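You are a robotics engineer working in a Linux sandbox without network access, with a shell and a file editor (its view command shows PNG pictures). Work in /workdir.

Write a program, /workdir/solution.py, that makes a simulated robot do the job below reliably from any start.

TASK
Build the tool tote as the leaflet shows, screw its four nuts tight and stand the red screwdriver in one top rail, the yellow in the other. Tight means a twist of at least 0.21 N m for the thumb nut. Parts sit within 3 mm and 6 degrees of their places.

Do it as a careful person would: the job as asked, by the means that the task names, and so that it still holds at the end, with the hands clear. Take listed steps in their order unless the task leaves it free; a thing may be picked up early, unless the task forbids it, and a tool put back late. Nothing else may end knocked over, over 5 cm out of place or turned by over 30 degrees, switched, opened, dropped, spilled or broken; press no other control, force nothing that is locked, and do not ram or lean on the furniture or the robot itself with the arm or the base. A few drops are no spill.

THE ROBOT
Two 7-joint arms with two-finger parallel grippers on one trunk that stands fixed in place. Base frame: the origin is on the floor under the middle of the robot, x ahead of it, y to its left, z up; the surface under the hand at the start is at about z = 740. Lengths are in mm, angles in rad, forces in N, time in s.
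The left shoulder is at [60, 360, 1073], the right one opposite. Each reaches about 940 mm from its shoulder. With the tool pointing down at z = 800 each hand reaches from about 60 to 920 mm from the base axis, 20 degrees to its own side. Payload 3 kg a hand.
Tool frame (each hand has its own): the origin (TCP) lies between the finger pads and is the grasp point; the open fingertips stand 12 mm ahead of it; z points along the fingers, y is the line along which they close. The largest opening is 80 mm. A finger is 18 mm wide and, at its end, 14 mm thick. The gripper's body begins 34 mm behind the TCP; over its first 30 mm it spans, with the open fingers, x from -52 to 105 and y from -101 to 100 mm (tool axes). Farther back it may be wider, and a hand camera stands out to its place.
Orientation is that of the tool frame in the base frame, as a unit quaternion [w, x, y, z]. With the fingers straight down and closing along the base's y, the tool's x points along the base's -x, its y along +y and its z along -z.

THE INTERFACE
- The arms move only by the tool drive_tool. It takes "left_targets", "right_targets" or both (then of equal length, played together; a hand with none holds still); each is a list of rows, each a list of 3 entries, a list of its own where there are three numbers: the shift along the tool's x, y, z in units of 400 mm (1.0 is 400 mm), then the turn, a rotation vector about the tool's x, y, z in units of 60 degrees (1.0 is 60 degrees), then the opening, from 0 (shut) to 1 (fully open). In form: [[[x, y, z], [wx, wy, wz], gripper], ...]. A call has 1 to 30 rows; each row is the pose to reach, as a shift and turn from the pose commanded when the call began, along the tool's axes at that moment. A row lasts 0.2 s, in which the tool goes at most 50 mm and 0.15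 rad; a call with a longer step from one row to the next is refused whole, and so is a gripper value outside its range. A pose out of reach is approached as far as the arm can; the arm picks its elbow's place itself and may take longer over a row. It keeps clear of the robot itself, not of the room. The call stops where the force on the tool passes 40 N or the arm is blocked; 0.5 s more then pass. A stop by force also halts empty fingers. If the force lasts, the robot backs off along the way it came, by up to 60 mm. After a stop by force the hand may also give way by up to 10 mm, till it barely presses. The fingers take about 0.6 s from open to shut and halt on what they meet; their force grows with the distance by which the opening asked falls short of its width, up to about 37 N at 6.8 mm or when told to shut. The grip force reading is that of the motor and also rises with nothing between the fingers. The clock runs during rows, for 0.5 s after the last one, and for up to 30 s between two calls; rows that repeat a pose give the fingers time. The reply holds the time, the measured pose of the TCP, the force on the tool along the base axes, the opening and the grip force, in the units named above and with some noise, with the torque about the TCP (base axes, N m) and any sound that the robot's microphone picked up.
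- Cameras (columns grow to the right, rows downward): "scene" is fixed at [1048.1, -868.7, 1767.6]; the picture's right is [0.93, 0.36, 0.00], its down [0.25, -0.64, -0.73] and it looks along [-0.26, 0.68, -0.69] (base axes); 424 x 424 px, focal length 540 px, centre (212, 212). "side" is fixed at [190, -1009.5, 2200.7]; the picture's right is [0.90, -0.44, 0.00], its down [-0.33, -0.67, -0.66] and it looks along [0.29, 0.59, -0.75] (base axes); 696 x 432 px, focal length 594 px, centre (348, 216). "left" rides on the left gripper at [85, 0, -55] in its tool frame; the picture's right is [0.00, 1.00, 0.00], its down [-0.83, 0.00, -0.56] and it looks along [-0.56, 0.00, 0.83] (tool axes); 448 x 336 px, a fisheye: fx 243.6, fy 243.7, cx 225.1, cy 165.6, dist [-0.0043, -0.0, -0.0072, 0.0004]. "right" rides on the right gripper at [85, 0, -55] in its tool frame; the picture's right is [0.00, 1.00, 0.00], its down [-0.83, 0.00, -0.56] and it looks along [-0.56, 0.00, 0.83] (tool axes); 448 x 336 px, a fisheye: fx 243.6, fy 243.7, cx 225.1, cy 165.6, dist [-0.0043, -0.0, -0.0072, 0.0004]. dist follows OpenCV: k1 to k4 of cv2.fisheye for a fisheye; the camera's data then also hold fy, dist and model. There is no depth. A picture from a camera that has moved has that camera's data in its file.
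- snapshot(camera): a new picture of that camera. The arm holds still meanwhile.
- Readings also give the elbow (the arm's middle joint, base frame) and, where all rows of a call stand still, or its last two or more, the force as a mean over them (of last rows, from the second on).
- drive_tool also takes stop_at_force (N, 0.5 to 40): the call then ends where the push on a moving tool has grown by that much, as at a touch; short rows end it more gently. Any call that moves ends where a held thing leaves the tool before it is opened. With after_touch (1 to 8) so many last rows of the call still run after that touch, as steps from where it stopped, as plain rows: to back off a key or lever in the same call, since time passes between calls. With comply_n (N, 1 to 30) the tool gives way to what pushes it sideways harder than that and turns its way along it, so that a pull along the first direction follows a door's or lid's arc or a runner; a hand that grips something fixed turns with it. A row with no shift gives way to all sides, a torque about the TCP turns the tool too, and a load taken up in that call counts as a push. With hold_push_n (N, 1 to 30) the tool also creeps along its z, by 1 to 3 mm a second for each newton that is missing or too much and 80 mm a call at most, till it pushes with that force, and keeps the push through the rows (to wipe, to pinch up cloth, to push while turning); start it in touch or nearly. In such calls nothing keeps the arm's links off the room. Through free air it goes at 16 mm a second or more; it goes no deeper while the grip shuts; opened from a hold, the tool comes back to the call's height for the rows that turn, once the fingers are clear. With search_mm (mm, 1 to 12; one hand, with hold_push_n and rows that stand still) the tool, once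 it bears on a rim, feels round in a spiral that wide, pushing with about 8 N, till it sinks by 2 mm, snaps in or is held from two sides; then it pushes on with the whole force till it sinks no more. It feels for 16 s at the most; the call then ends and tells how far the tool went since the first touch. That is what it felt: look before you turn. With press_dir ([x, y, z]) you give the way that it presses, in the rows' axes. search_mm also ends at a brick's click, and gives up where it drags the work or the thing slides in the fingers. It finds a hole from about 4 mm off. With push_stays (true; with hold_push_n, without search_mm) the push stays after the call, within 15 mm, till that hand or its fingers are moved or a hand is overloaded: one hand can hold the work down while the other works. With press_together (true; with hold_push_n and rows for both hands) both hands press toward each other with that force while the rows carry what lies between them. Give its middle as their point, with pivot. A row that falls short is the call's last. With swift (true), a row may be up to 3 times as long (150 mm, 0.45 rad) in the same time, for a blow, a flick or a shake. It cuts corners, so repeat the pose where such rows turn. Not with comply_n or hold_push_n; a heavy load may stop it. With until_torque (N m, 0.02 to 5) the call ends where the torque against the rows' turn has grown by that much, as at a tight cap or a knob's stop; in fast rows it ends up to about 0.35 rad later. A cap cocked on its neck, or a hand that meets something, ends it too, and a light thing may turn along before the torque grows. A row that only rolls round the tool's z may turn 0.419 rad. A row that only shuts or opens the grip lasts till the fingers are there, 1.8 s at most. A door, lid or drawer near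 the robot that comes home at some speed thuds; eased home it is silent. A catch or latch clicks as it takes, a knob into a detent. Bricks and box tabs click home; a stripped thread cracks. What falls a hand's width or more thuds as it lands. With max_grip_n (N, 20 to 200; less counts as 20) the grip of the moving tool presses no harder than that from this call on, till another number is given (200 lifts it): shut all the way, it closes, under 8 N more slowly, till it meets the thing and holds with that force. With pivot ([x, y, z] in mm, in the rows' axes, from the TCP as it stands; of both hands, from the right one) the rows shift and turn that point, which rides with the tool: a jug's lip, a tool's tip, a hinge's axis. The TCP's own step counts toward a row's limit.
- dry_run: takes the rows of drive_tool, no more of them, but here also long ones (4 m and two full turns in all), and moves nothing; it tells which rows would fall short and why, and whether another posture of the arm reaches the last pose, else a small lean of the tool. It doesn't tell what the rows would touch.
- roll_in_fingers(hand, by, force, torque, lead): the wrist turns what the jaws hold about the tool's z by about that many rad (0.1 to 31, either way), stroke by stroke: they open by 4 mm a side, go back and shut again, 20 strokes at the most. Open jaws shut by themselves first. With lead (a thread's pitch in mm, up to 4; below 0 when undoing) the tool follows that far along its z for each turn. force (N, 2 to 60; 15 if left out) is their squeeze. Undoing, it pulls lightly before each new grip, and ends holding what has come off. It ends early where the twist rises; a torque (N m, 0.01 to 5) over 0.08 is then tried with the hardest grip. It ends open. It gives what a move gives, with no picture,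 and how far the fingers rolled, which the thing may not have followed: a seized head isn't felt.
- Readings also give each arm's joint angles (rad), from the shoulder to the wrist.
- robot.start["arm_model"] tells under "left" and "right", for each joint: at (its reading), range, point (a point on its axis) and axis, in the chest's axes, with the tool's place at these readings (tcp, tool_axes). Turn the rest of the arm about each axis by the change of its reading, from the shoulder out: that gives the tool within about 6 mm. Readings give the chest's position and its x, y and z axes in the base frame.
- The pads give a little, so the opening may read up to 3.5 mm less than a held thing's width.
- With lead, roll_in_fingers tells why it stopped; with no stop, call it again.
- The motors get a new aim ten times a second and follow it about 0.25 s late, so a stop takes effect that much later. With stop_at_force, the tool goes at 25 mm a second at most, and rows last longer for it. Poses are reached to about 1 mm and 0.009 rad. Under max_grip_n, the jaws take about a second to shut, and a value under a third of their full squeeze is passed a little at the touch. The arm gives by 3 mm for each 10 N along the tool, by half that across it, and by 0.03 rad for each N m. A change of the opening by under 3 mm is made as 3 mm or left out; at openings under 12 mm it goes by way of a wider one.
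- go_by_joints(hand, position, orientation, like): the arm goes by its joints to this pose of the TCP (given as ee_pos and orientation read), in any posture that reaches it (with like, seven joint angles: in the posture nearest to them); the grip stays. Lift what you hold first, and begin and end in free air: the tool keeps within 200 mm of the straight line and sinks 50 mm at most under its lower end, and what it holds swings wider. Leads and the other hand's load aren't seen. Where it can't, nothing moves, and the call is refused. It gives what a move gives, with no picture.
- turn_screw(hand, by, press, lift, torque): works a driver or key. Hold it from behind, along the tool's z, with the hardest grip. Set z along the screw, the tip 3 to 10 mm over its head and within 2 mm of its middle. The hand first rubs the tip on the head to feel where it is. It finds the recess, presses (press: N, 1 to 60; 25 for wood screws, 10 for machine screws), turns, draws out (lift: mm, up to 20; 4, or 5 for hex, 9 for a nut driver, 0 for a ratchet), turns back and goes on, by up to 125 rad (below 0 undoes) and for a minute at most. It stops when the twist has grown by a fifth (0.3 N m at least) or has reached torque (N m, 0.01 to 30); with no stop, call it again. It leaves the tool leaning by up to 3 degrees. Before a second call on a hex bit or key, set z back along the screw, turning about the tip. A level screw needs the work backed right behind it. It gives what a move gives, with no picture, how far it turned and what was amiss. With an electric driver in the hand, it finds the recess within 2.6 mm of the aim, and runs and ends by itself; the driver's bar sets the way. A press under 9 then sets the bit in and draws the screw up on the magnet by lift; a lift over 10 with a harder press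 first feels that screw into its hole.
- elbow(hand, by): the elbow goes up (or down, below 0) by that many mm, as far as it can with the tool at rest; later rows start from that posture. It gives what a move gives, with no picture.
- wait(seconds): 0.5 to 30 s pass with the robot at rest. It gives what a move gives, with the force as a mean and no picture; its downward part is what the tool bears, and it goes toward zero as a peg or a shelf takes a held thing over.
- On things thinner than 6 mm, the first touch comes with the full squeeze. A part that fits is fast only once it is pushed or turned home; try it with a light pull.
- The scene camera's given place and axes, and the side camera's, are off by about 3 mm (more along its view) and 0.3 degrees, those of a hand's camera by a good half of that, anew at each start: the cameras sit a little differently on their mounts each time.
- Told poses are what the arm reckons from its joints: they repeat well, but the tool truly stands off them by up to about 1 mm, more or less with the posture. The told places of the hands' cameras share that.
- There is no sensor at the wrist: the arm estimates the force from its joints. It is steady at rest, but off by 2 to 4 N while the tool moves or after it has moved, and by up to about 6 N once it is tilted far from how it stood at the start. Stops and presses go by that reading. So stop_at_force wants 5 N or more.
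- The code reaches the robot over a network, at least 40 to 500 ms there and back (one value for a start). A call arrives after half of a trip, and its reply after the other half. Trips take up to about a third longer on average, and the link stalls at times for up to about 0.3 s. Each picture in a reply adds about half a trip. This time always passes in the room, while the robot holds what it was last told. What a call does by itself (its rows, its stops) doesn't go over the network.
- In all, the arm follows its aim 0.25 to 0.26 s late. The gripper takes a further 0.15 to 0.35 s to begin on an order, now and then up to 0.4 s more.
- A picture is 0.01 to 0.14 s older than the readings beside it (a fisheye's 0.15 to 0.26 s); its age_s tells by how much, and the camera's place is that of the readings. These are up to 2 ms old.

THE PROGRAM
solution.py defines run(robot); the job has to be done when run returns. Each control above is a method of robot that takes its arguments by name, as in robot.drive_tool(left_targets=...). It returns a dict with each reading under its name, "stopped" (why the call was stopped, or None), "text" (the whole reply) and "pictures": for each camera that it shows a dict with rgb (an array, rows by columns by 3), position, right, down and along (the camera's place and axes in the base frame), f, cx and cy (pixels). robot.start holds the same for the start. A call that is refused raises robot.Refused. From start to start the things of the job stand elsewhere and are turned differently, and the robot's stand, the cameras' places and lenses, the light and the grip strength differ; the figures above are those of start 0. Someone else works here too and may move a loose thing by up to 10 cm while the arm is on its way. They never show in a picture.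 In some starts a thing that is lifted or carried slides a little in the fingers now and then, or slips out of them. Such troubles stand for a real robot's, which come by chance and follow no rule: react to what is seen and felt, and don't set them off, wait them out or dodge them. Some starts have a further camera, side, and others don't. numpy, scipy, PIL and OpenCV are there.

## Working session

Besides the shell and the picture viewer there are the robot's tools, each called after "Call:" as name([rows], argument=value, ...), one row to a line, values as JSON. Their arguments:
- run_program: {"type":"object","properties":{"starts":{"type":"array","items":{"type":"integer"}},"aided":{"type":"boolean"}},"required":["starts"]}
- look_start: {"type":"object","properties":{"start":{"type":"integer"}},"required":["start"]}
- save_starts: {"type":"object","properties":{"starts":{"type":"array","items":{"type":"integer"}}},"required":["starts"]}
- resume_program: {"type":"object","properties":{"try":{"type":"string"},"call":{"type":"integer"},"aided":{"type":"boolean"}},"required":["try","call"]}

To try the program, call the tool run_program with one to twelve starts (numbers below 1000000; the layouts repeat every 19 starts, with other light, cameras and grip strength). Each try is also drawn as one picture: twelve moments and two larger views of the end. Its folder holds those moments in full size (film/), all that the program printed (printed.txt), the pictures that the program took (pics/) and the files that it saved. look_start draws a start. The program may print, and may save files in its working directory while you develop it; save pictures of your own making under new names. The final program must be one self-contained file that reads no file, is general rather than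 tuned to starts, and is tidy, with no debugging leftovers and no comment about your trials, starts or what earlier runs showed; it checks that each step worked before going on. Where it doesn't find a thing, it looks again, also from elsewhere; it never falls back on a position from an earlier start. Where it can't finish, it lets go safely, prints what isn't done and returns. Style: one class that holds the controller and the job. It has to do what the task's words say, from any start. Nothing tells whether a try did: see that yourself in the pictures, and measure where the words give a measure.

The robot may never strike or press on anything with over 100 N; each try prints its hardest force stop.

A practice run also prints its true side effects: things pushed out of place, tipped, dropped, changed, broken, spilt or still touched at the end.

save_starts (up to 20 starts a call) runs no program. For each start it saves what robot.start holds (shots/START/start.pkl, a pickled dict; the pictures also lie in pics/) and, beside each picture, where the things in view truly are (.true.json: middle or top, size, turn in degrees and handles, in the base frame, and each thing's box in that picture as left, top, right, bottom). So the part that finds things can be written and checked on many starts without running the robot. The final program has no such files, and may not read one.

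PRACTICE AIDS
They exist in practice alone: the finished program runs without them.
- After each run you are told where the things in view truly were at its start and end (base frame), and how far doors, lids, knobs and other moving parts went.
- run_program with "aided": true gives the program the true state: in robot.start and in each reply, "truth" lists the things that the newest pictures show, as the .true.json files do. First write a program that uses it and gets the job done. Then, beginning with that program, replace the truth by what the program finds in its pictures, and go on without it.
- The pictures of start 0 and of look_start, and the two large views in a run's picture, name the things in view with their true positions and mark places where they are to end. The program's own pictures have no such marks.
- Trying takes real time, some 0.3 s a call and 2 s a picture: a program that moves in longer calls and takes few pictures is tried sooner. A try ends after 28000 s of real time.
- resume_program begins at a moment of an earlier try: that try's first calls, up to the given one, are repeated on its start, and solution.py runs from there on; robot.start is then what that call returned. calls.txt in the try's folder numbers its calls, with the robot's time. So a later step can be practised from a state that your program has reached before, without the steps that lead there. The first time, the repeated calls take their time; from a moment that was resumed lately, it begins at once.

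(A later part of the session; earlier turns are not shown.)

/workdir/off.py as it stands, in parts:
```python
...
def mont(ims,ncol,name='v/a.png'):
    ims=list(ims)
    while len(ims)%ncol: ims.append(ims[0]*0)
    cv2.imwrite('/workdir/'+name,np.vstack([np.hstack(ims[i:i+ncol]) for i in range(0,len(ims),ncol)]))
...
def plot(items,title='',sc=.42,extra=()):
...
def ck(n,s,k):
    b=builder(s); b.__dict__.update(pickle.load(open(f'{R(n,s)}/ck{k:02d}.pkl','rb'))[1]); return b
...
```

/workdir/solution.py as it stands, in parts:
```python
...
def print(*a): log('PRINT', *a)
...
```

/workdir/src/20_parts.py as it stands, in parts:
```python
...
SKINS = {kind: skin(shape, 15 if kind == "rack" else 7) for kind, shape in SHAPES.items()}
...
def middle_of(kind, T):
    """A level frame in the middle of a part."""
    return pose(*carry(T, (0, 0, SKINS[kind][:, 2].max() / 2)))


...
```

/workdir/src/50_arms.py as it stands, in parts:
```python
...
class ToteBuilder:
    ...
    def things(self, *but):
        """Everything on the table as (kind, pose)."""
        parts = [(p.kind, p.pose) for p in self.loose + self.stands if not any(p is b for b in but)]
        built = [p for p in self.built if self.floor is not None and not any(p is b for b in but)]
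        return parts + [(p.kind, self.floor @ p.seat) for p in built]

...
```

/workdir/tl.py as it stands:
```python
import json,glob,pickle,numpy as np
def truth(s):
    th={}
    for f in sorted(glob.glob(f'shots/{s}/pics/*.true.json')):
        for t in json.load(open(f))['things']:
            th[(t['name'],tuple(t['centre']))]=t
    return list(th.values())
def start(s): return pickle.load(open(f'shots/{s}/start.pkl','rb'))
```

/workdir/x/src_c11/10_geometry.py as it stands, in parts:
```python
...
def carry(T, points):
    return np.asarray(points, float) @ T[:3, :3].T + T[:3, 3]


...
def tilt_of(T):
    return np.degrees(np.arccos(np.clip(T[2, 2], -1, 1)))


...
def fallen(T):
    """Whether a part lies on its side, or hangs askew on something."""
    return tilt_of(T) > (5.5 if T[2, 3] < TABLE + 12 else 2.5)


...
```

```bash
cd /workdir && cat src/55_look.py
```

```text
    # ------------------------------------------------------------ looking

    def look(self, hand):
        picture = self.robot.snapshot(camera=hand)["pictures"][hand]
        view = make_view(picture, self.width(hand), self.mount[hand])
        view.by = hand
        change = self.tcp(hand)[:3, 3] - view.tool[:3, 3]
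        self.bias[hand] = self.bias[hand] + change
        self.aim[hand] = pose(*-change) @ self.aim[hand]
        return view

    def look_from(self, hand, T):
        self.travel(hand, self.pulled_in(hand, T, 8), rest=2)
        return self.look(hand)

    def sweep(self, hand, shift=0.0):
        """Pictures of the hand's half of the table: along its near edge, and back along the far one."""
        self.opening[hand] = 80.0
        ys = SIDE[hand] * (np.array([520, 350, 180, 10]) - shift)
        stations = [(650 + shift, y, 975, -15) for y in ys] + [(830 - shift, y, 955, 10) for y in ys[::-1]]
        return [self.look_from(hand, tool((x, y, z), self.bearing(hand, (x, y, z)) / 2, lean))
                for x, y, z, lean in stations]

    def calibrate(self, hand):
        """Find how the camera sits on the hand from pictures of the floor with only the last joint turned."""
        spot = self.pulled_in(hand, tool((*self.floor[:2, 3], 935)), 30)[:3, 3]
        shots = []
        for turn in (-90, 0, 90, 180):
            view = self.look_from(hand, tool(spot, self.bearing(hand, spot) - SIDE[hand] * turn))
            T, quality, spread = fit(SHAPES["floor"], self.floor, [view], (4, 4, 3, 0.4, 0.4, 1.5))
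            if quality > 0.55 and spread[:3].max() < 0.5:
                shots.append((view.told, inv(view.pose) @ T))
        if len(shots) < 3:
            return False
        points = [(x, y, z) for x, y in RODS for z in (DECK, ROD_TOP)]

        def misses(x):
            floor = carry(self.floor @ pose(x[6], x[7], 0, x[8]), points)
            gaps = [carry(told @ twist(x) @ seen, points) - floor for told, seen in shots]
            return np.r_[np.ravel(gaps), x[:3] / 2, x[3:6] / 0.2]

        x = least_squares(misses, np.zeros(9)).x
        self.mount[hand] = twist(x)
        self.floor = self.floor @ pose(x[6], x[7], 0, x[8])
        return True

    def screens(self, T, *but):
        return [(SHAPES[kind], place) for kind, place in self.things(*but) if apart(place, T) < 260]

    def find(self, views, kind, count=1, area=WORKTOP):
        """The poses of up to so many parts of a kind that stand outside the tote, the surest first."""
        found, shape, info = [], self.tote() if kind == "floor" else SHAPES[kind], KINDS[kind]
        if kind == "floor" and not self.wanted("short"):
            info = info._replace(level=RIM, colour=None, sure=0.04)
        for score, T in candidates(views, shape, info, area, count + 4):
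            if kind != "floor" and (np.abs((inv(self.floor) @ T)[:2, 3]) < (137, 82)).all():
                continue
            near = nearest_views(views, kind, T)
            ways = [T, T @ pose(yaw=180)] if kind in ("rail", "floor") else [T]
            foot = [(SHAPES["rack"], raised(T, -6))] if kind in BOARDS else []
            sigma = (6 if kind in BOARDS else 3, 3, 0, 0, 0, 3 if info.turn else 0)
            T, quality, _ = max((fit(shape, P, near, sigma, foot) for P in ways), key=lambda f: f[1])
            if score * quality > info.sure:
                found.append((score * quality, T))
        log("find", kind, [round(f[0], 2) for f in found])
        return [T for _, T in sorted(found, key=lambda f: -f[0])[:count]]

    def wanted(self, kind):
        """The seats of a kind that are still empty."""
        return [seat for seat in KINDS[kind].seats
                if not any(p.kind == kind and apart(p.seat, seat) < 10 for p in self.built)]

    def due(self):
        """The kind of part that the leaflet asks for next."""
        return next((kind for kind in KINDS if self.wanted(kind)), None)

    def missing(self, kind):
        """How many more parts of a kind are needed than are known to lie about."""
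        return len(self.wanted(kind)) - sum(p.kind == kind for p in self.loose)

    def note_stand(self, kind, T):
        self.stands = [p for p in self.stands if p.kind != kind] + [SimpleNamespace(kind=kind, pose=T)]

    def find_rack(self, views):
        """The boards' rack, near where it was or else traced from the tall handle board."""
        known = [p.pose for p in self.stands if p.kind == "rack"]
        ways = [T @ pose(yaw=a) @ inv(IN_RACK[-1][1]) for T in self.find(views, "handle", 9)[:2] for a in (0, 180)]
        ways = known + [T for T in ways if all(apart(P, T) < 120 for P in known)]
        load = merged([(SHAPES["rack"], pose())] + [(SHAPES[kind], place) for kind, place in IN_RACK if self.wanted(kind)])
        fits = [fit(load, T, nearest_views(views, "rack", T, 4), (3, 2, 0, 0, 0, 1.5)) for T in ways]
        log("rack fits", [round(f[1], 2) for f in fits])
        for T, quality, _ in sorted(fits, key=lambda f: -f[1])[:1]:
            if quality > 0.35:
                self.note_stand("rack", T)

    def find_boards(self, views, rack):
        """The boards that are still wanted and stand in the rack."""
        for kind in BOARDS:
            fits = []
            for place in [place for k, place in IN_RACK if k == kind and self.missing(kind)]:
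                others = [(SHAPES[k], rack @ P) for k, P in IN_RACK if P is not place and self.wanted(k)]
                others.append((SHAPES["rack"], rack))
                near, tries = nearest_views(views, kind, rack @ place, 4), []
                for x in (0, -60, 60, -20, 20, -40, 40):
                    tries.append(fit(SHAPES[kind], rack @ place @ pose(x), near, (12, 1, 0, 1, 0, 0.5), others))
                    if tries[-1][1] > 0.66 and (kind != "long" or len(tries) > 2):
                        break
                T, quality, _ = max(tries, key=lambda f: f[1])
                quality *= credit(near, kind, T, others, 0.3 if KINDS[kind].colour == "wood" else 0.1)
                log("board", kind, round(quality, 2))
                if quality > KINDS[kind].seen:
                    fits.append((quality, SimpleNamespace(kind=kind, pose=T)))
            self.loose += [part for _, part in sorted(fits, key=lambda f: -f[0])[:self.missing(kind)]]

    def find_in_seat(self, views, kind, seat, hands=()):
        """Take note of a part that is in this seat, or part of the way in. Tells whether there is one.

        The floor's recesses are too shallow to judge by eye: a part counts as in one only if it was felt to go home.
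        """
        info, best = KINDS[kind], (None, 0.0)
        for height in np.arange(0, info.entry + 4, 8):
            for yaw in (0, 20, -20, 45) if kind == "post" else (0,):
                start = self.floor @ seat @ pose(z=height, yaw=yaw)
                T, quality, _ = fit(SHAPES[kind], start, views, (1, 1, 3, 1.5, 1.5, 1.5 * bool(info.turn) + 3 * bool(yaw)),
                                    self.screens(start) + list(hands))
                best = (T, quality) if quality > best[1] + 0.08 else best
            if best[1] > info.seen + 0.15:
                break
        log("seated", kind, best[0] is not None and untwist(inv(self.floor @ seat) @ best[0]), round(best[1], 2))
        if best[1] < info.seen:
            return False
        if kind in BOARDS and not hands and best[1] * credit(views, kind, best[0], self.screens(best[0]), 0.45) < info.seen:
            return False
        heights = carry(inv(self.floor @ seat) @ best[0], ends(kind))[:, 2]
        if kind == "nut" and heights.mean() < THREAD + 1:
            self.built.append(SimpleNamespace(kind=kind, seat=raised(seat, max(heights.mean(), 0)), fast=False))
        elif heights.mean() < 3 and heights.max() < 5 and (seat[2, 3] > SUNK or apart(seat, self.felt_home) < 10):
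            self.built.append(SimpleNamespace(kind=kind, seat=seat, fast=True))
        else:
            self.loose.append(SimpleNamespace(kind=kind, pose=best[0]))
        return True

    def fit_fallen(self, views, kind, T, spread):
        """Fit a part that may lie anyhow. A pose that is mostly hidden, or inside another thing, rates 0."""
        screens, near = self.screens(T), nearest_views(views, kind, T, 4)
        T, quality, _ = fit(SHAPES[kind], T, near, np.array([1, 1, 1, 2, 2, 1.5]) * spread, screens, middle_of(kind, T))
        shown = [len(seen_edges(v, SHAPES[kind], inv(v.pose) @ T, screens_for(v, screens))) for v in near]
        sound = buried(kind, T, screens) < 0.08 and carry(T, SKINS[kind])[:, 2].min() > TABLE - 8 and \
            sum(shown) > 0.4 * len(SHAPES[kind].edges)
        doubt = 0.8 ** sum(p.kind == kind and mismatch(kind, p.pose, T) < (4 if kind == "nut" else 10) for p in self.missed)
        return T, quality * doubt * credit(near, kind, T, screens, 0.65) if sound else 0.0

    def fallen_poses(self, views, kind, area):
        """The likeliest (pose, quality) pairs for a part that lies flat or askew on the table or on something."""
        feet = (0, 7, 20) + ((45, 66, RIM) if len(self.built) > 2 else ())
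        middle = pose(z=KINDS[kind].level / 2)
        area = np.clip(area, [[0], [self.right_edge if kind in BOARDS else -np.inf]], [[LEAFLET_FOOT + 15], [np.inf]])
        starts = [raised(self.floor @ seat, height) @ middle @ twist([0, 0, 0, 0, angle, 0]) @ inv(middle)
                  for seat in self.wanted(kind) if kind in BOARDS for height in (30, 45, 60) for angle in (-32, -16, 16, 32)]
        starts += [p.pose for p in self.strays if p.kind == kind] + search(views, kind, area, feet, self.cloud(), 50)
        fits = [self.fit_fallen(views, kind, T, 3.5) for T in starts]
        fits = [self.fit_fallen(views, kind, T, 2) for T, _ in sorted(fits, key=lambda f: -f[1])[:10]]
        return sorted(fits, key=lambda f: -f[1])

    def find_fallen(self, views, kind, area):
        """Look for a part that has fallen, and make sure of it from close by."""
        seen, tried, fits = KINDS[kind].seen, [], [(None, 0.0)]
        for T, quality in self.fallen_poses(views, kind, area):
            spot = middle_of(kind, T)
            if quality > 0.5 * seen > 0.5 * fits[0][1] and len(tried) < 3 and all(apart(spot, P) > 40 for P in tried):
                tried.append(spot)
                fits.append(self.look_closely(views, kind, T))
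                if fits[-1][1] < seen + 0.1:
                    fits += self.fallen_poses(views, kind, spot[:2, 3:] + (-60, 60))[:1]
                    log("again", middle_of(kind, fits[-1][0])[:3, 3].round(), round(float(fits[-1][1]), 2))
                fits.sort(key=lambda f: -f[1])
        if fits[0][1] > seen * (LEAST_FALLEN if area is WORKTOP else 1):
            self.strays.append(SimpleNamespace(kind=kind, pose=alike(kind, fits[0][0])[0]))
            self.loose.append(self.strays[-1])

    def look_closely(self, views, kind, T):
        """Fit a part, either way up, after adding two pictures from close by to the views."""
        spot = middle_of(kind, T)
        hand = min(HANDS, key=lambda h: apart(spot, pose(*self.shoulder[h])))
        views += self.discount([self.look_from(hand, self.viewpoint(hand, spot[:3, 3], turn)) for turn in (-50, 50)])
        ways = [T] + ([flipped(kind, T)] if len(alike(kind, T)) == 1 else [])
        fits = [self.fit_fallen(views, kind, P, spread) for P in ways for spread in (1, 3)]
        for i, (T, _) in enumerate(fits):
            if np.linalg.norm(carry(T - grounded(kind, T), SKINS[kind]), axis=1).max() < 5.5:
                fits[i] = self.fit_fallen(views, kind, grounded(kind, T), np.array([2, 2, 0, 0, 0, 1]))
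        log("close", kind, [(middle_of(kind, T)[:3, 3].round(), round(tilt_of(T)), round(float(q), 2)) for T, q in fits])
        return max(fits, key=lambda f: f[1])

    def viewpoint(self, hand, spot, turn):
        """A tool pose from which the camera sees a spot from as near as is safe."""
        cloud, yaw = self.cloud(), self.bearing(hand, spot) + turn
        poses = [self.pulled_in(hand, pose(*spot[:2], z, yaw) @ tool((10, 0, 0)), 8) for z in range(860, 1001, 20)]
        return next((T for T in poses if T[2, 3] > spot[2] + 100 and self.room(hand, T, 80, cloud) > 20), poses[-1])

    def discount(self, views):
        """Keep the edges of all that is known from being taken for those of something else."""
        for view in views:
            explain(view, [(SHAPES[kind], T) for kind, T in self.things()])
        return views

    def recognise(self, views, area):
        """Find all that is not yet in the tote. Tells whether nothing is missing."""
        known, self.loose, self.built = self.loose, [], [p for p in self.built if p.fast]
        if self.wanted("handle"):
            self.find_rack(views)
        self.discount(views)
        kind = self.due()
        for seat in self.wanted(kind) if kind else ():
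            self.find_in_seat(nearest_views(views, kind, self.floor @ seat), kind, seat)
        for rack in [p for p in self.stands if p.kind == "rack"]:
            self.find_boards(views, rack.pose)
        for kind in SMALL + DRIVERS:
            if self.missing(kind):
                self.loose += [SimpleNamespace(kind=kind, pose=T) for T in self.find(views, kind, self.missing(kind))]
        for nut in [p for p in self.small() if p.kind == "nut" and known and all(apart(p.pose, k.pose) > 6 for k in known)]:
            self.loose = [p for p in self.loose if p is not nut]        # it has moved, and may lie upside down
            T, quality = self.look_closely(views, "nut", nut.pose)
            if quality > KINDS["nut"].seen:
                self.loose.append(SimpleNamespace(kind="nut", pose=T if fallen(T) else nut.pose))
        feet = np.array([p.pose[:2, 3] for p in self.loose if p.kind in DRIVERS])
        if len(feet) == 2 and np.linalg.norm(feet[1] - feet[0]) < 110:
            self.note_stand("block", pose(*feet.mean(0), TABLE, np.degrees(np.arctan2(*(feet[1] - feet[0])[::-1]))))
        if self.block_home is None:
            self.right_edge = min(self.right_edge, self.cloud()[:, 1].min())
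        for kind in filter(self.missing, KINDS):
            self.discount(views)
            self.find_fallen(views, kind, area)
        return not any(map(self.missing, KINDS))

    def tote(self):
        """All that is built, as one shape in the floor's frame."""
        return merged([(SHAPES[p.kind], p.seat) for p in self.built if p.kind != "nut"])

    def find_tote(self, views):
        """Find the tote near its last place, or else anywhere. Tells whether it was found."""
        if self.floor is not None:
            T, quality, _ = fit(self.tote(), self.floor, nearest_views(views, "floor", self.floor), (6, 6, 0, 0, 0, 2))
            log("tote again", untwist(inv(self.floor) @ T), round(quality, 2))
            if quality > 0.5:
                self.floor = T
                return True
        for self.floor in self.find(views, "floor"):
            return True
        return False

    def survey(self, suspect):
        """Look the table over, from other places too while something is missing; for that, near the suspect place first.

        While one hand holds a part, the other one only looks for the tote.
        """
        views, hands = [], [hand for hand in HANDS if not self.held[hand]]
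        for shift in (0, 60, -50):
            views += [view for hand in hands for view in self.sweep(hand, shift)]
            if not self.find_tote(views):
                continue
            if len(hands) == 1:
                return
            for hand in HANDS[::-1]:
                self.calibrated[hand] = self.calibrated[hand] or self.calibrate(hand)
            for view in views:
                view.pose = view.told @ self.mount[view.by]
            area = WORKTOP if shift or suspect is None else np.clip(suspect[:2, 3:] + (-220, 220), *np.hsplit(np.array(WORKTOP), 2))
            if self.recognise(views, area) and all(self.calibrated.values()):
                return
        raise Trouble("not all parts can be found")

    def sight(self, hand, part, spread):
        """Refine a loose part's pose from a new picture; a board's together with its neighbours in the rack."""
        view, info = self.look(hand), KINDS[part.kind]
        start, least = stance(part.pose), info.seen
        screens = self.screens(start, part) + [self.hand_at(OTHER[hand])]
        if fallen(start):
            T, quality, left = fit(SHAPES[part.kind], start, [view], (spread, spread, 0.7, 1, 1, spread / 2), screens,
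                                   middle_of(part.kind, start))
            least *= LEAST_FALLEN - 0.1
        else:
            if part.kind in BOARDS:
                start, spread, least = self.sight_rack(view, part, spread), 0.4, least - 0.08
            lean = 1.0 if part.kind in BOARDS + DRIVERS else 0.1
            sigma = (spread, spread, 0.3, lean, lean if part.kind in DRIVERS else 0.1, spread / 2 if info.turn else 0)
            T, quality, left = fit(SHAPES[part.kind], start, [view], sigma, screens)
        log("sight", part.kind, untwist(inv(part.pose) @ T), round(quality, 2), left)
        if quality < least:
            self.loose = [p for p in self.loose if p is not part or p.kind != "nut"]
            self.missed += [part] * (part.kind == "nut")    # it may lie the other way up
            raise Trouble(f"a {info.name} is not where it was")
        part.pose = T

    def sight_rack(self, view, board, spread):
        """Where a picture shows a board, taken as one with the others that stand near it."""
        start = upright(board.pose)
        rest = [p for p in self.loose if p.kind in BOARDS and p is not board and apart(p.pose, start) < 330
                and p.pose[2, 3] < TABLE + 9 > start[2, 3] and not fallen(p.pose)]
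        placed = [(SHAPES[board.kind], start)] + [(SHAPES[p.kind], p.pose) for p in rest]
        T, quality, left = fit_all(placed, [view], (spread, spread, 0.3, 0.1, 0.1, spread / 4),
                                   self.screens(start, board, *rest))
        log("rack", untwist(inv(start) @ T), round(quality, 2), left)
        for p in rest + [p for p in self.stands if p.kind == "rack" and start[2, 3] < TABLE + 9]:
            p.pose = pose(*(T @ inv(start) @ p.pose)[:2, 3], p.pose[2, 3], yaw_of(T @ inv(start) @ p.pose))
        return T

    def hand_at(self, hand):
        return solid(PALM + fingers(self.width(hand))), self.tcp(hand)

    def tote_in(self, view, spread, others=()):
        """Where a picture shows the tote."""
        held = [(SHAPES[p.kind], self.tcp(h) @ p.grasp) for h, p in self.held.items() if p]
        screens, fits = [*held, *others, self.hand_at(OTHER[view.by])], []
        for size in (spread, 3 * spread + 2):
            fits.append(fit(self.tote(), self.floor, [view], (size, size, 1, 0.2, 0.2, size / 3), screens))
            log("tote", view.by, untwist(inv(self.floor) @ fits[-1][0]), round(fits[-1][1], 2), fits[-1][2])
            if fits[-1][1] > 0.5:
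                break
        T, quality, _ = fits[-1] if fits[-1][1] > fits[0][1] + 0.1 else fits[0]
        if quality < KINDS["floor"].seen:
            raise Trouble("the tote is not where it was")
        return T

    def lookout(self, hand):
        """A pose from which the hand sees, from the side, what the other hand holds."""
        holder, part = self.aim[OTHER[hand]], self.held[OTHER[hand]]
        target = carry(holder @ part.grasp, (0, 0, 20))
        ahead = LENS + 340 * np.array([-np.sin(np.radians(52)), 0, np.cos(np.radians(52))])
        cloud = self.cloud()
        spots = [tool(target, yaw, lean) @ pose(*-ahead) for yaw in range(-150, 151, 15) for lean in (25, 15)]
        spots = [T for T in spots if SIDE[hand] * (T[1, 3] - holder[1, 3]) > 80 and self.reaches(hand, T, 15)
                 and self.room(hand, T, 80, cloud) > 20]
        return min(spots, default=None, key=lambda T: abs(T[:2, 1] @ holder[:2, 1]) + apart(T, self.home(hand)) / 1000
                   - T[2, 2] * 2)

    def side_views(self, hand, spread, others=()):
        """The other hand's picture, if it stands by to look, placed so that it agrees on where the tote is."""
        if apart(self.aim[OTHER[hand]], self.home(OTHER[hand])) < 8:
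            return []
        view = self.look(OTHER[hand])
        view.pose = self.floor @ inv(self.tote_in(view, spread, others)) @ view.pose
        return [view]

    def sight_held(self, views, spread):
        """Refine how the held part sits in the fingers. Tells whether it was seen there.

        It can only slide between the pads; the other hand's picture, which judges depth badly, has a say in that alone.
        """
        own, part = views[0], self.held[views[0].by]
        tote = [(self.tote(), self.floor)]
        shifts = (12, -12, 24, -24) if part.kind in BOARDS and len(views) > 1 else ()
        best = None
        for shift, size in [(0, spread), (0, 7)] + [(shift, 5) for shift in shifts]:
            start = part.grasp @ pose(shift)
            terms = [(v, SHAPES[part.kind],
                      lambda x, A=inv(v.pose) @ own.tool, say=1 if v is own else BETWEEN_PADS: A @ twist(x * say) @ start,
                      screens_for(v, tote if v is own else tote + [(own.hand, own.tool)])) for v in views]
            x, quality, left = align(terms, (size, 0.4, size, min(size, 3) if part.kind in DRIVERS else 0.4, size, 0.4))
            log("held", part.kind, shift, x, round(quality, 2), left)
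            shown = sum(len(seen_edges(v, shape, place(x), screens)) for v, shape, place, screens in terms)
            if best is None or (quality > best[1] + 0.1 and shown > 0.7 * best[2]):
                best = twist(x) @ start, quality, shown
            if best[1] > 0.6:
                break
        if best[1] > 0.3:
            part.grasp = best[0]
        return best[1] > 0.3
```

```bash
cd /workdir && cat src/50_arms.py; cat off.py dck.py bt.sh lg.sh x/drop.txt
```

```text
# ---------------------------------------------------------------- the job

HANDS = ("left", "right")
OTHER = {"left": "right", "right": "left"}
SIDE = {"left": 1, "right": -1}
WORKTOP = ((530, 990), (-680, 680))
NEAR_EDGE, RIGHT_EDGE = 520.0, -480.0                       # the table reaches at least this far
LEAFLET_FOOT, LEAFLET_END = 935.0, -215.0                   # the leaflet leans back from beyond this x, left of this y
SITE = pose(630, -20, TABLE, 90)                            # about where both hands reach all of the tote
MEETINGS = [(660, -230), (600, -230), (600, 0), (550, 0), (600, -90), (550, -90), (600, 90), (550, 90)]  # for a hand-over
HOVER = 30.0                                                # how far above its entry a part is first looked at
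TIGHT = (0.25, 0.3)                                         # N m: the twist asked for, with a margin for the reading's noise
PAD_TORQUE = 0.012                                          # N m that the pads pass to a nut for each N of grip
LEAST_FALLEN = 0.75                                         # the share of its usual edges that a fallen part has to show
BENDS = [(0.5, 0.5, 0.5), (0.5, 0.9, 0.1), (0.9, 0.5, 0.1), (0.1, 0.9, 0.3), (0.9, 0.9, 0.2), (0.8, 0.0, 0.0)]
DITHER = [(0, 0, 0), (0, 0, 0), (0.7, 0, 0), (-0.7, 0, 0), (0, 0.7, 0), (0, -0.7, 0), (0, 0, 0.5), (0, 0, -0.5)]

# cost: of the grasp itself; cramp: what little room and a long way add to it
Hold = namedtuple("Hold", "hand grasp cost cramp")


class Trouble(Exception):
    """A step did not go as planned."""


class ToteBuilder:
    def __init__(self, robot):
        self.robot = robot
        self.now = robot.start
        chest = np.eye(4)
        chest[:3, :3], chest[:3, 3] = np.array(self.now["chest axes"]).T, self.now["chest position"]
        self.shoulder = {h: carry(chest, robot.start["arm_model"][h]["point"][1]) for h in HANDS}
        self.bias = {h: np.zeros(3) for h in HANDS}         # the tool's reading less its place by the camera's data
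        self.aim = {h: self.tcp(h) for h in HANDS}          # the pose last commanded
        self.opening = {h: 80.0 for h in HANDS}
        self.mount = {h: np.eye(4) for h in HANDS}          # how each camera truly sits
        self.calibrated = {h: False for h in HANDS}
        self.held = {h: None for h in HANDS}
        self.busy = None                                    # the hand that moved last
        self.floor = None
        self.loose = []                                     # parts on the table
        self.built = [SimpleNamespace(kind="floor", seat=pose(), fast=True)]        # parts in the tote
        self.felt_home = pose(np.inf)                       # the seat into which a part was last felt to go
        self.strays = []                                    # parts that were found away from where they belong
        self.missed = []                                    # parts as they were taken to lie when that proved wrong
        self.stands = []                                    # the boards' rack and the screwdrivers' block
        self.right_edge = RIGHT_EDGE                        # how far the table is known to reach
        self.block_home = None                              # where the block stood, while it is pulled aside
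        self.pulled_for = []                                # the parts for whose sake it was pulled
        self.drag = None                                    # how the floor is going to be dragged
        self.drags = 0                                      # how often it has been
        self.margin = 4.0                                   # the least room that a hand needs to take a part
        self.sited = False                                  # whether the floor lies where it is to stay

    # ------------------------------------------------------------ the arms

    def tcp(self, hand):
        w, *xyz = self.now[hand + "_orientation"]
        T = pose(*self.now[hand + "_ee_pos"] - self.bias[hand])
        T[:3, :3] = Rotation.from_quat([*xyz, w]).as_matrix()
        return T

    def width(self, hand):
        return self.now[hand + "_gripper_width"]

    def bearing(self, hand, point):
        arm = point - self.shoulder[hand]
        return np.degrees(np.arctan2(arm[1], arm[0]))

    def reaches(self, hand, T, spare=4.0):
        arm = posture(self.shoulder[hand], T)
        return spare < arm.stretch < 460 and abs(arm.turn) < WRIST_SWING - 15 and arm.bend > -12

    def pulled_in(self, hand, T, spare=4.0):
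        """T, drawn toward the shoulder as far as the arm's length asks."""
        inward = unit((self.shoulder[hand] - T[:3, 3]) * (1, 1, 0))
        for _ in range(3):
            T = pose(*inward * max(0.0, spare - posture(self.shoulder[hand], T).stretch)) @ T
        return T

    def drive(self, hand, path, openings=None, **options):
        """Take the tool through the poses, one to a row. Tells whether it was stopped by a force."""
        openings = openings or [self.opening[hand]] * len(path)
        self.opening[hand], self.busy = openings[-1], hand
        for first in range(0, len(path), 20):
            start, part = self.aim[hand], path[first:first + 20]
            steps = [untwist(inv(start) @ T) for T in part]
            rows = [[(s[:3] / 400).tolist(), (s[3:] / 60).tolist(), w / 80] for s, w in zip(steps, openings[first:])]
            self.now = self.robot.drive_tool(**{hand + "_targets": rows}, **options)
            stopped, tcp = self.now["stopped"], self.tcp(hand)
            touched = bool(stopped) and "as much as was asked" in self.now["text"]
            self.aim[hand] = nearest_on([start] + part, tcp) if touched else part[-1]
            miss = untwist(inv(self.aim[hand]) @ tcp)
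            shift, turn = np.linalg.norm(miss[:3]), np.linalg.norm(miss[3:])
            short = "out of reach" in self.now["text"]
            if short or (stopped and not touched) or (not touched and (shift > 1.8 or turn > 1)):
                self.aim[hand] = tcp
            self.check_grips()
            if short or (not options and (stopped or shift > 12 or turn > 5)):
                raise Trouble(f"the {hand} arm did not get where it was sent")
            if stopped:
                return True
        return False

    def check_grips(self):
        for hand, part in self.held.items():
            if part and (f"({hand} hand): the held thing left" in self.now["text"] or self.width(hand) < 0.875 * part.span - 4.5):
                self.held[hand], self.aim[hand], self.busy = None, self.tcp(hand), hand
                raise Trouble(f"a {KINDS[part.kind].name} slipped out of the fingers")

    def move(self, hand, T, step=40.0, turn=7.5, rest=0, **options):
        return self.drive(hand, between(self.shoulder[hand], self.aim[hand], T, step, turn) + [T] * rest, **options)

    def feel(self, hand, T, force):
        """Go straight to T till the tool meets this force; slowly at both ends, where it is likely to."""
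        start = self.aim[hand]
        length, gone, shares = max(apart3(start, T), 1.0), 0.0, []
        while gone < length:
            gone += 2.5 if gone < 9 or gone > length - 14 else 5.0
            shares.append(min(1.0, gone / length))
        path = [start @ twist(share * untwist(inv(start) @ T)) for share in shares]
        return self.drive(hand, path + [T], stop_at_force=force)

    def grip(self, hand, opening):
        self.opening[hand] = float(opening)
        self.drive(hand, [self.aim[hand]] * 2)
        return self.width(hand)

    def settle(self, hand, T, points, within=0.45):
        """Move to T, and correct till these points of the tool's frame are where they should be."""
        for _ in range(4):
            before = self.now[hand + "_wrist_force"][2]
            self.move(hand, T, step=15, rest=1)
            if self.now[hand + "_wrist_force"][2] > before + 9:
                raise Trouble("a part met the tote too early")
            miss = np.linalg.norm((carry(self.tcp(hand), points) - carry(T, points))[:, :2], axis=1).max()
            if miss < within:
                break
            self.aim[hand] = T @ twist(0.6 * untwist(inv(T) @ self.tcp(hand)))

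    def raise_elbow(self, hand):
        """The arm lets its elbow wander sideways, but reach and room are reckoned with it up."""
        arm = unit(posture(self.shoulder[hand], self.aim[hand]).wrist - self.shoulder[hand])
        elbow = self.now[hand + "_elbow"] - self.shoulder[hand]
        aside = abs(unit(np.cross(arm, UP)) @ elbow)
        if aside > max(50, 0.4 * np.linalg.norm(np.cross(arm, elbow))):
            self.now = self.robot.elbow(hand=hand, by=300)
            log("elbow", aside, unit(np.cross(arm, UP)) @ (self.now[hand + "_elbow"] - self.shoulder[hand]))

    def travel(self, hand, T, rest=0):
        """Take the hand to T over what is on the table, with the other hand out of the way. A part is carried low."""
        other = OTHER[hand]
        if not self.held[other] and apart(self.aim[other], self.home(other)) > 8 and apart(T, self.home(hand)) > 8:
            self.travel(other, self.home(other))
        shoulder, start, part, cloud = self.shoulder[hand], self.aim[hand], self.held[hand], self.cloud()
        opening = self.width(hand) if part else 80.0

        def at(P, height):
            return self.pulled_in(hand, raised(P, height - P[2, 3]))

        def clear(P):
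            bottom = carry(P @ part.grasp, SKINS[part.kind])[:, 2].min() if part else P[2, 3]
            low = max(min(start[2, 3], T[2, 3]), P[2, 3] + TABLE + (30 if part else 195) - bottom)
            return next((z for z in np.arange(low, 1150, 12) if self.room(hand, at(P, z), opening, cloud, part) > 20), 1150)

        across = [start] + between(shoulder, start, T, 30)
        heights = maximum_filter1d([float(clear(P)) for P in across], 3)
        heights = np.maximum(heights, [P[2, 3] * (not part) for P in across])
        heights = np.minimum(np.maximum.accumulate(heights), np.maximum.accumulate(heights[::-1])[::-1])
        stops = [start] + [at(P, z) for P, z in zip(across, heights)] + [T]
        path = [P for A, B in zip(stops, stops[1:]) if not np.allclose(A, B) for P in between(shoulder, A, B, 40, 8)]
        self.drive(hand, [self.pulled_in(hand, P, 2) for P in path] + [T] * max(rest, not path))
        self.raise_elbow(hand)

    def home(self, hand):
        """Where the hand waits; over the table if it holds a part."""
        return tool((600, SIDE[hand] * 420, 1090) if self.held[hand] else (430, SIDE[hand] * 480, 1050))

    def go_home(self, hand):
        """Take the hand to where it waits; by the joints if the arm has wound itself up."""
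        try:
            self.travel(hand, self.home(hand))
        except Trouble:
            if self.aim[hand][2, 3] < 880:
                raise
            *xyz, w = Rotation.from_matrix(self.home(hand)[:3, :3]).as_quat().tolist()
            self.now = self.robot.go_by_joints(hand=hand, position=self.home(hand)[:3, 3].tolist(), orientation=[w, *xyz],
                                               like=list(self.robot.start[hand + "_joint angles"]))
            self.aim[hand] = self.tcp(hand)
            self.check_grips()

    def back_off(self, hand):
        """Get a hand out from among the parts, wherever it was stopped."""
        if self.held[hand] or self.aim[hand][2, 3] > 940:
            return
        if self.width(hand) > 2 and self.opening[hand] < self.width(hand):
            self.grip(hand, min(80.0, self.width(hand) + 12))
        self.move(hand, self.pulled_in(hand, self.aim[hand] @ pose(z=-60)), step=15)

    # ------------------------------------------------------------ room for the hand

    def things(self, *but):
        """Everything on the table as (kind, pose)."""
        parts = [(p.kind, p.pose) for p in self.loose + self.stands if not any(p is b for b in but)]
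        built = [p for p in self.built if self.floor is not None and not any(p is b for b in but)]
        return parts + [(p.kind, self.floor @ p.seat) for p in built]

    def cloud(self, *but):
        return heap(*(carry(T, SKINS[kind]) for kind, T in self.things(*but)))

    def room(self, hand, T, opening, cloud, part=None):
        """The gap, up to 25 mm, that the hand at T and the part in it leave to the table and the cloud's points."""
        corners = carry(T, RIG_CORNERS)
        lowest = corners[:, 2].min()
        leaflet = np.maximum(LEAFLET_FOOT + 0.3 * (corners[:, 2] - TABLE) - corners[:, 0], LEAFLET_END - corners[:, 1])
        gaps = [25, lowest - TABLE, leaflet.min() + 10, arm_gap(self.shoulder[hand], T, cloud)]
        bodies = [(RIG, T, lowest), (Shape((), np.array(fingers(opening)), ()), T, T[2, 3] - 20)]
        if part:
            bodies.append((SHAPES[part.kind], T @ part.grasp, carry(T @ part.grasp, SKINS[part.kind])[:, 2].min()))
        for shape, place, bottom in bodies:
            points = carry(inv(place), above(cloud, bottom - 25))
            reach = np.abs(shape.boxes).max((0, 1), initial=40) + 25
            gaps.append(distance(shape, points[(np.abs(points[:, :2]) < reach[:2]).all(1)]).min(initial=25))
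        return min(gaps)

import glob,pickle,json,sys,time
exec(''.join(open(f).read() for f in sorted(glob.glob('/workdir/src/*.py'))))
from tl import truth,start
def svrun(s): return f'runs/{"004" if s<10 else "005"}_start{s}'
CAM_IN_TOOL=np.eye(4); CAM_IN_TOOL[:3,:3]=np.array([[0,1,0],[-.8275,0,-.5614],[-.5614,0,.8275]]).T; CAM_IN_TOOL[:3,3]=(85,0,-55)
def oldview(run,n,mount=np.eye(4)):
    p,l=pickle.load(open(f'{run}/{n}.pkl','rb'))
    v=make_view(p,79.9,mount); v.tool=v.told@inv(CAM_IN_TOOL); return v
def R(n,s): return f'/workdir/runs/{n:03d}_start{s}'
def pv(run,k,mount=np.eye(4)):
    p,cam,l,tr=pickle.load(open(f'{run}/p{k:03d}.pkl','rb'))
    v=make_view(p,l[cam+'_gripper_width'],mount); v.truth=tr; v.cam=cam; v.last=l; v.raw=p['rgb']
    w,*xyz=l[cam+'_orientation']; v.tool=pose(*l[cam+'_ee_pos']); v.tool[:3,:3]=Rotation.from_quat([*xyz,w]).as_matrix()
    return v
def tpose(t,dyaw=0): return pose(t['centre'][0],t['centre'][1],t['foot_top_z'][0],t['yaw']+dyaw)
def draw(v,items=(),sc=3,others=(),gamma=.8):
    im=cv2.resize((255*(getattr(v,'raw',v.rgb)[:,:,::-1].clip(0,255)/255)**gamma).astype(np.uint8),None,fx=sc,fy=sc,interpolation=cv2.INTER_CUBIC)
    for i,(shape,T) in enumerate(items):
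        A=inv(v.pose)@T
        e=seen_edges(v,shape,A,screens_for(v,list(others)+[it for j,it in enumerate(items) if j!=i]))
        for a,b in pixels(v,carry(A,e)):
            a,b=a+.3*(b-a),a+.7*(b-a)
            cv2.line(im,tuple(np.rint(((a+.5)*sc-.5)*16).astype(int)),tuple(np.rint(((b+.5)*sc-.5)*16).astype(int)),(255,0,255),1,cv2.LINE_AA,4)
    return im
def mont(ims,ncol,name='v/a.png'):
    ims=list(ims)
    while len(ims)%ncol: ims.append(ims[0]*0)
    cv2.imwrite('/workdir/'+name,np.vstack([np.hstack(ims[i:i+ncol]) for i in range(0,len(ims),ncol)]))
np.set_printoptions(precision=2,suppress=True,linewidth=170)
class Fake:
    def __init__(s,st): s.start=st
def builder(s=0): return ToteBuilder(Fake(start(s%19)))
if __name__=='__main__':
    n,s,sc,nc=int(sys.argv[1]),int(sys.argv[2]),float(sys.argv[3]),int(sys.argv[4])
    mont([draw(pv(R(n,s),int(k)),sc=sc) for k in sys.argv[5:]],nc)

COL={'floor':(90,160,210),'post':(60,60,60),'short':(0,150,0),'long':(0,150,0),'divider':(0,110,190),'handle':(200,0,0),'rail':(0,120,255),'nut':(0,0,0),'red':(0,0,255),'yellow':(0,200,230),'rack':(200,200,200),'block':(170,170,170)}
def plot(items,title='',sc=.42,extra=()):
    im=np.full((int(560*sc),int(1240*sc),3),255,np.uint8)
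    P=lambda p: np.c_[(660-p[:,1])*sc,(1030-p[:,0])*sc].round().astype(np.int32)
    for y in (360,-360): cv2.circle(im,tuple(P(np.array([[60,y]]))[0].tolist()),int(800*sc),(225,225,225),1)
    cv2.line(im,*[tuple(q) for q in P(np.array([[515,700],[515,-700]])).tolist()],(180,180,180))
    for k,T in sorted(items,key=lambda i:i[0] not in('rack','block','floor')):
        cv2.fillConvexPoly(im,cv2.convexHull(P(carry(T,SKINS[k]))),COL[k])
    for k,T in extra: cv2.polylines(im,[cv2.convexHull(P(carry(T,SKINS[k])))],True,(255,0,255))
    cv2.putText(im,title,(4,14),0,.5,(0,0,0)); im[-1]=0; im[:,-1]=0
    return im
def load(s):
    b=builder(s); b.floor,b.loose,b.stands=pickle.load(open(f'/workdir/x/w{s}.pkl','rb')); return b
def fk(st,hand,q):
    m=st['arm_model'][hand]; chest=np.eye(4); chest[:3,:3]=np.array(st['chest axes']).T; chest[:3,3]=st['chest position']
    T=chest.copy(); out=[]
    for p,a,at,qq in zip(m['point'],m['axis'],m['at'],q):
        p=np.array(p,float); a=np.array(a,float); out.append((carry(T,p),T[:3,:3]@a))
        T=T@pose(*p)@twist([0,0,0,*np.degrees(a*(qq-at))])@pose(*-p)
    return out,carry(T,m['tcp'])
def ck(n,s,k):
    b=builder(s); b.__dict__.update(pickle.load(open(f'{R(n,s)}/ck{k:02d}.pkl','rb'))[1]); return b
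def log(*a): pass
# dck.py RUN START CK [N] [flip] : dry steps from a checkpoint
from dry import *
def dck(n,s,k,N=3,prep=None):
    c=ck(n,s,k); b=Dry(Fake(start(s%19))); b.__dict__.update(c.__dict__); b.notes=set(); b.rows=b.calls=0; b.story=[]; t=time.time(); b.w=6
    if prep: prep(b)
    try:
        for i in range(N): b.step()
    except Trouble as e: b.story.append('TROUBLE '+str(e))
    print(n,s,k,b.story,list(b.notes)[:2],'%.0f'%(time.time()-t)); return b
if __name__=='__main__':
    dck(25,102,9,4); dck(25,102,13,2); dck(25,102,10,3)
    def fl(b):
        p=[p for p in b.loose if p.kind=='nut'][0]; p.pose=flipped('nut',p.pose)
    dck(25,111,28,4,fl)
#!/bin/bash
# bt.sh RUN START PATTERN N [K]: N lines before the K-th trouble that matches
f=$(printf 'runs/%03d_start%d/log.txt' $1 $2)
n=$(grep -n "^TROUBLE.*$3" $f | sed -n "${5:-1}p" | cut -d: -f1)
sed -n "$((n-$4-1)),$((n-2))p" $f | sed -e 's/  #/#/' -e 's/ drive / /' -e 's/stopped in row \([0-9]*\) (\w* hand): the force on the tool changed by as much.*/STOP r\1/' -e 's/ T=\[[^]]*\]//' -e 's/, /,/g' -e 's/  */ /g' | cut -c1-150
#!/bin/bash
# lg.sh RUN START FROM_PATTERN [NLINES] : compact log
f=$(printf 'runs/%03d_start%d/log.txt' $1 $2)
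grep -A${4:-40} -m1 -- "$3" $f | sed -e 's/  #/#/' -e 's/ drive / /' -e 's/stopped in row \([0-9]*\) (\w* hand): the force on the tool changed by as much.*/STOP r\1/' -e 's/ T=\[[^]]*\]//' -e 's/, /,/g' | cut -c1-${5:-170}
import sys
RNG = np.random.default_rng()
_drive = ToteBuilder.drive
def _drop_drive(self, hand, path, openings=None, **o):
    part = self.held[hand]
    if part and not o and sys._getframe(1).f_code.co_name == 'travel' and sys._getframe(2).f_code.co_name in ('bring_over', 'set_down') \
            and not getattr(self, 'spare', 0) and RNG.uniform() < DROP.get(part.kind, 0):
        k = int(min(len(path), 1 + len(path) * RNG.uniform() ** 1.5))
        self.held[hand] = None; self.spare = 1; w = self.width(hand)
        _drive(self, hand, path[:k + 1], [0.0] * max(0, k - 1) + [min(80, w + 9)] * 2)
        _drive(self, hand, [self.aim[hand]] * 3)
        raise Trouble(f"a {KINDS[part.kind].name} was dropped at row {k} of {len(path)}")
    return _drive(self, hand, path, openings, **o)
ToteBuilder.drive = _drop_drive
def _build(self):
    troubles, idle, lost = 0, 0, True
    while self.due() != UNTIL:
        before = sum(p.fast for p in self.built)
        try:
            if lost: self.take_stock()
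            lost = False
            checkpoint(self)
            if not self.step(): break
        except (Trouble, ValueError, self.robot.Refused) as trouble:
            log("TROUBLE", trouble, ">".join(f.name for f in traceback.extract_tb(trouble.__traceback__)))
            troubles, lost = troubles + 1 + 2 * any(w in str(trouble) for w in ("not all parts", "can't be", "wrong way")), True
        if sum(p.fast for p in self.built) > before: troubles = idle = self.spare = 0
        idle += 1
        if troubles > 3 or idle > 25:
            kind = self.due(); log("TROUBLE GIVING UP", kind)
            if kind == 'post' or any(self.held.values()) or not self.sited: break
            self.built.append(SimpleNamespace(kind=kind, seat=self.wanted(kind)[-1], fast=True)); troubles = idle = self.spare = 0
    self.leave(); print("The run ends at", self.due())
ToteBuilder.build = _build
```

```bash
cd /workdir && cat > t.py <<'E'
from off import *
cases=[(201,13),(201,27),(202,21),(203,15),(205,22),(207,27),(208,23),(204,16),(202,30)]
ims=[]
for s,k in cases:
    b=ck(28,s,k); f=[(p.kind,p.pose) for p in b.loose if fallen(p.pose)]
    ims.append(plot(b.things(),f'{s} ck{k}',.45,f))
    print(s,k,[(k,middle_of(k,T)[:3,3].round(),round(tilt_of(T)),carry(T,SKINS[k])[:,2].min().round(),carry(T,SKINS[k])[:,2].max().round()) for k,T in f], b.margin)
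mont(ims,3)
E
python t.py; for s in 201 202 203 205 207 208; do ls runs/028_start$s | grep -v -e '^p[0-9]' -e '^ck' | tr '\n' ' '; break; done
```

```text
201 13 [('short', array([578., 180., 746.]), 84, np.float64(739.0), np.float64(754.0))] 1.0
201 27 [('divider', array([712., 142., 743.]), 90, np.float64(740.0), np.float64(746.0))] 1.0
202 21 [('handle', array([884., 255., 761.]), 100, np.float64(739.0), np.float64(786.0))] 1.0
203 15 [('short', array([637., 164., 763.]), 89, np.float64(757.0), np.float64(768.0))] 1.0
205 22 [('handle', array([802., 123., 754.]), 93, np.float64(739.0), np.float64(773.0))] 1.0
207 27 [('divider', array([ 973., -176.,  782.]), 31, np.float64(748.0), np.float64(817.0))] 1.0
208 23 [('divider', array([610., 225., 759.]), 118, np.float64(740.0), np.float64(779.0))] 1.0
204 16 [('long', array([611.,  37., 804.]), 86, np.float64(751.0), np.float64(858.0))] 4.0
202 30 [('nut', array([729., -44., 801.]), 67, np.float64(787.0), np.float64(817.0))] 1.0
calls.txt film film.png log.txt pics printed.txt solution.py 
```

View /workdir/v/a.png

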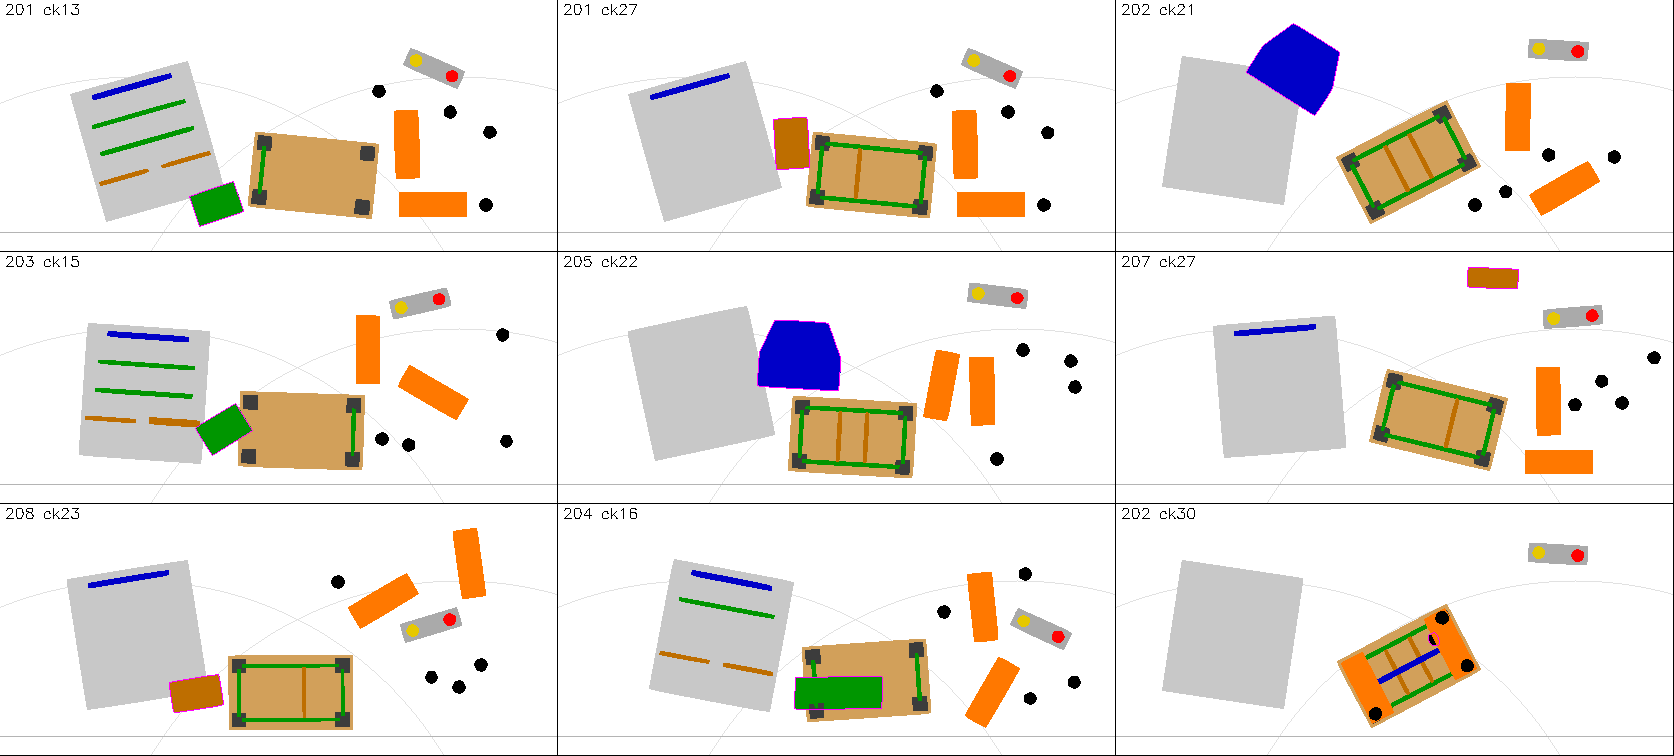

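```bash
cd /workdir && sed -n '/^def takings/,$p' src/20_parts.py | head -150; grep -n "^def \|^[A-Z_, ]* = " src/20_parts.py | cut -c1-140
```

```text
def takings(kind, given, gap=4.5):
    """The ways, as (how the part is turned over, grasp), to take a part that the other hand holds with this grasp."""
    body = hand_shape(min(80.0, span(kind, given) + 10))
    taking = skin(hand_shape(gape(kind, GRASPS[kind][0][1])), 8)
    limit = {"short": 4, "divider": 4, "long": 7, "handle": 6}.get(kind, np.inf)     # a board goes straight to its seat
    for (cost, grasp), turn in itertools.product(GRASPS[kind], alike(kind, pose())):
        T = inv(given) @ turn @ grasp
        if cost < limit and -0.72 < T[2, 2] < 0.3 and \
                all(distance(body, carry(T @ pose(z=z), taking)).min() > gap for z in (0, -20)):
            yield turn, grasp


def lift(kind):
    """How far a part is raised before it is carried off."""
    return 50.0 if kind in DRIVERS else 22.0


def gape(kind, grasp):
    """How far the fingers open to take a part, or to stand on it."""
    between_tips = [(x, y, 12) for x in (-9, 9) for y in range(-14, 15, 4)] + [(0, 0, 6)]
    if distance(SHAPES[kind], carry(squared(kind, grasp), between_tips)).min() > 0.5:
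        return 0.0
    thick = span(kind, grasp)
    if thick < 10:
        x, y, z = np.abs(carry(inv(grasp), SKINS[kind]) + (0, 0, 40)).T
        return float(np.clip(2 * y[(x < 13) & (z < 55)].max(initial=0) + 12, 61 if kind == "handle" else 28, 80))
    return min(80.0, thick + (16.0 if kind == "nut" else 22.0))


4:SUNK, DECK, RIM, RAIL_TOP, ROD_TOP = 14.0, 18.0, 88.0, 98.0, 107.0      # heights in the built tote
5:RODS = [(115.0, 60.0), (-115.0, 60.0), (-115.0, -60.0), (115.0, -60.0)]
6:NUT_R, NUT_HUB, NUT_H, NUT_GRIP, NUT_GAPE = 13.8, 5.4, 16.0, 15.5, 36.0
7:THREAD = 6.0                # how far over the rail a nut takes the thread; it sinks by 1 mm a turn
10:def floor_shape():
21:def post_shape():
26:def board_shape(thickness, panels):
33:def rail_shape():
38:def rack_shape():
44:def nut_shape():
50:def driver_shape():
57:SHAPES = {
72:SKINS = {kind: skin(shape, 15 if kind == "rack" else 7) for kind, shape in SHAPES.items()}
80:HOLES = [pose(x, 0, RAIL_TOP - 57) for x in (99, -99)]
81:KINDS = {
93:BOARDS, DRIVERS, SMALL = ("short", "long", "divider", "handle"), ("red", "yellow"), ("post", "rail", "nut")
94:FINISHED = np.concatenate([carry(seat, SKINS[k]) for k in KINDS for seat in KINDS[k].seats if k not in DRIVERS])
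95:IN_RACK = [(kind, pose(x, y, 6)) for kind, x, y in [("short", 70, -126), ("short", -70, -126), ("divider", 72, -63),
98:FLOOR_RIM = np.array(outline([(137, 82), (-137, 82), (-137, -82), (137, -82)], 0, 15))[:, 0]
101:def footprint(kind):
107:def ends(kind):
112:def strain(route, seat):
119:def intrusion(route, points):
124:def middle_of(kind, T):
129:def flipped(kind, T):
134:def alike(kind, T):
140:def mismatch(kind, A, B):
145:def buried(kind, T, others):
152:def levelled(kind, T):
160:def grounded(kind, T):
166:def stood_up(kind, T):
173:def guises(part):
181:def attitudes(kind):
191:        T = twist([0, 0, 0, 0, slope, 0]) @ twist([0, 0, 0, roll, 0, 0]) @ twist([0, 0, 0, 0, spin, 0])
196:def turns(kind):
203:LENS = np.array([85.0, 0.0, -55.0])
204:CAMERA = pose(*LENS) @ twist([0, 0, 0, 0, -34.16, 0]) @ pose(yaw=90)
205:PALM = [box(-24, 24, -102, 102, -66, -34), box(-31, 31, -102, 102, -112, -66), box(-52, -24, -17, 17, -81, -45)]
206:RIG = solid(PALM + [box(70, 112, -17, 17, -84, -44), box(24, 90, -10, 10, -105, -65), box(-95, 0, -36, 36, -158, -100)],
208:RIG_CORNERS = skin(RIG, 60)
209:BETWEEN_PADS = np.array([1, 0, 1, 0, 1, 0])                 # the shifts and the turn that the pads leave to a held part
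212:def fingers(opening):
218:def tip_depth(lean):
223:def fingertips(T, opening):
228:def pinched(T, opening, thick, points):
234:def hand_shape(opening):
238:def grasps(kind):
257:def flat_span(kind):
262:def side_grasps(kind):
281:def span(kind, grasp):
287:def squared(kind, grasp):
293:GRASPS = {kind: grasps(kind) for kind in KINDS if kind != "floor"}
294:SIDE_GRASPS = {kind: side_grasps(kind) for kind in GRASPS}
295:UPRIGHT_ON_NUT = [(cost, grasp) for cost, grasp in GRASPS["nut"] if cost == 0]
296:AT_BOARD_END = [(lean / 10, pose(yaw=yaw) @ tool((-101, 0, 65), 0, lean)) for lean in (10, 20, 0) for yaw in (0, 180)]
297:FINGERTIP_DOWN = [(abs(lean) / 5, tool((0, 0, 1 + tip_depth(lean)), yaw, lean))
301:def on_top(part):
315:def turned(turn, ways):
319:def touches(part):
324:def takings(kind, given, gap=4.5):
330:        T = inv(given) @ turn @ grasp
336:def lift(kind):
341:def gape(kind, grasp):
```

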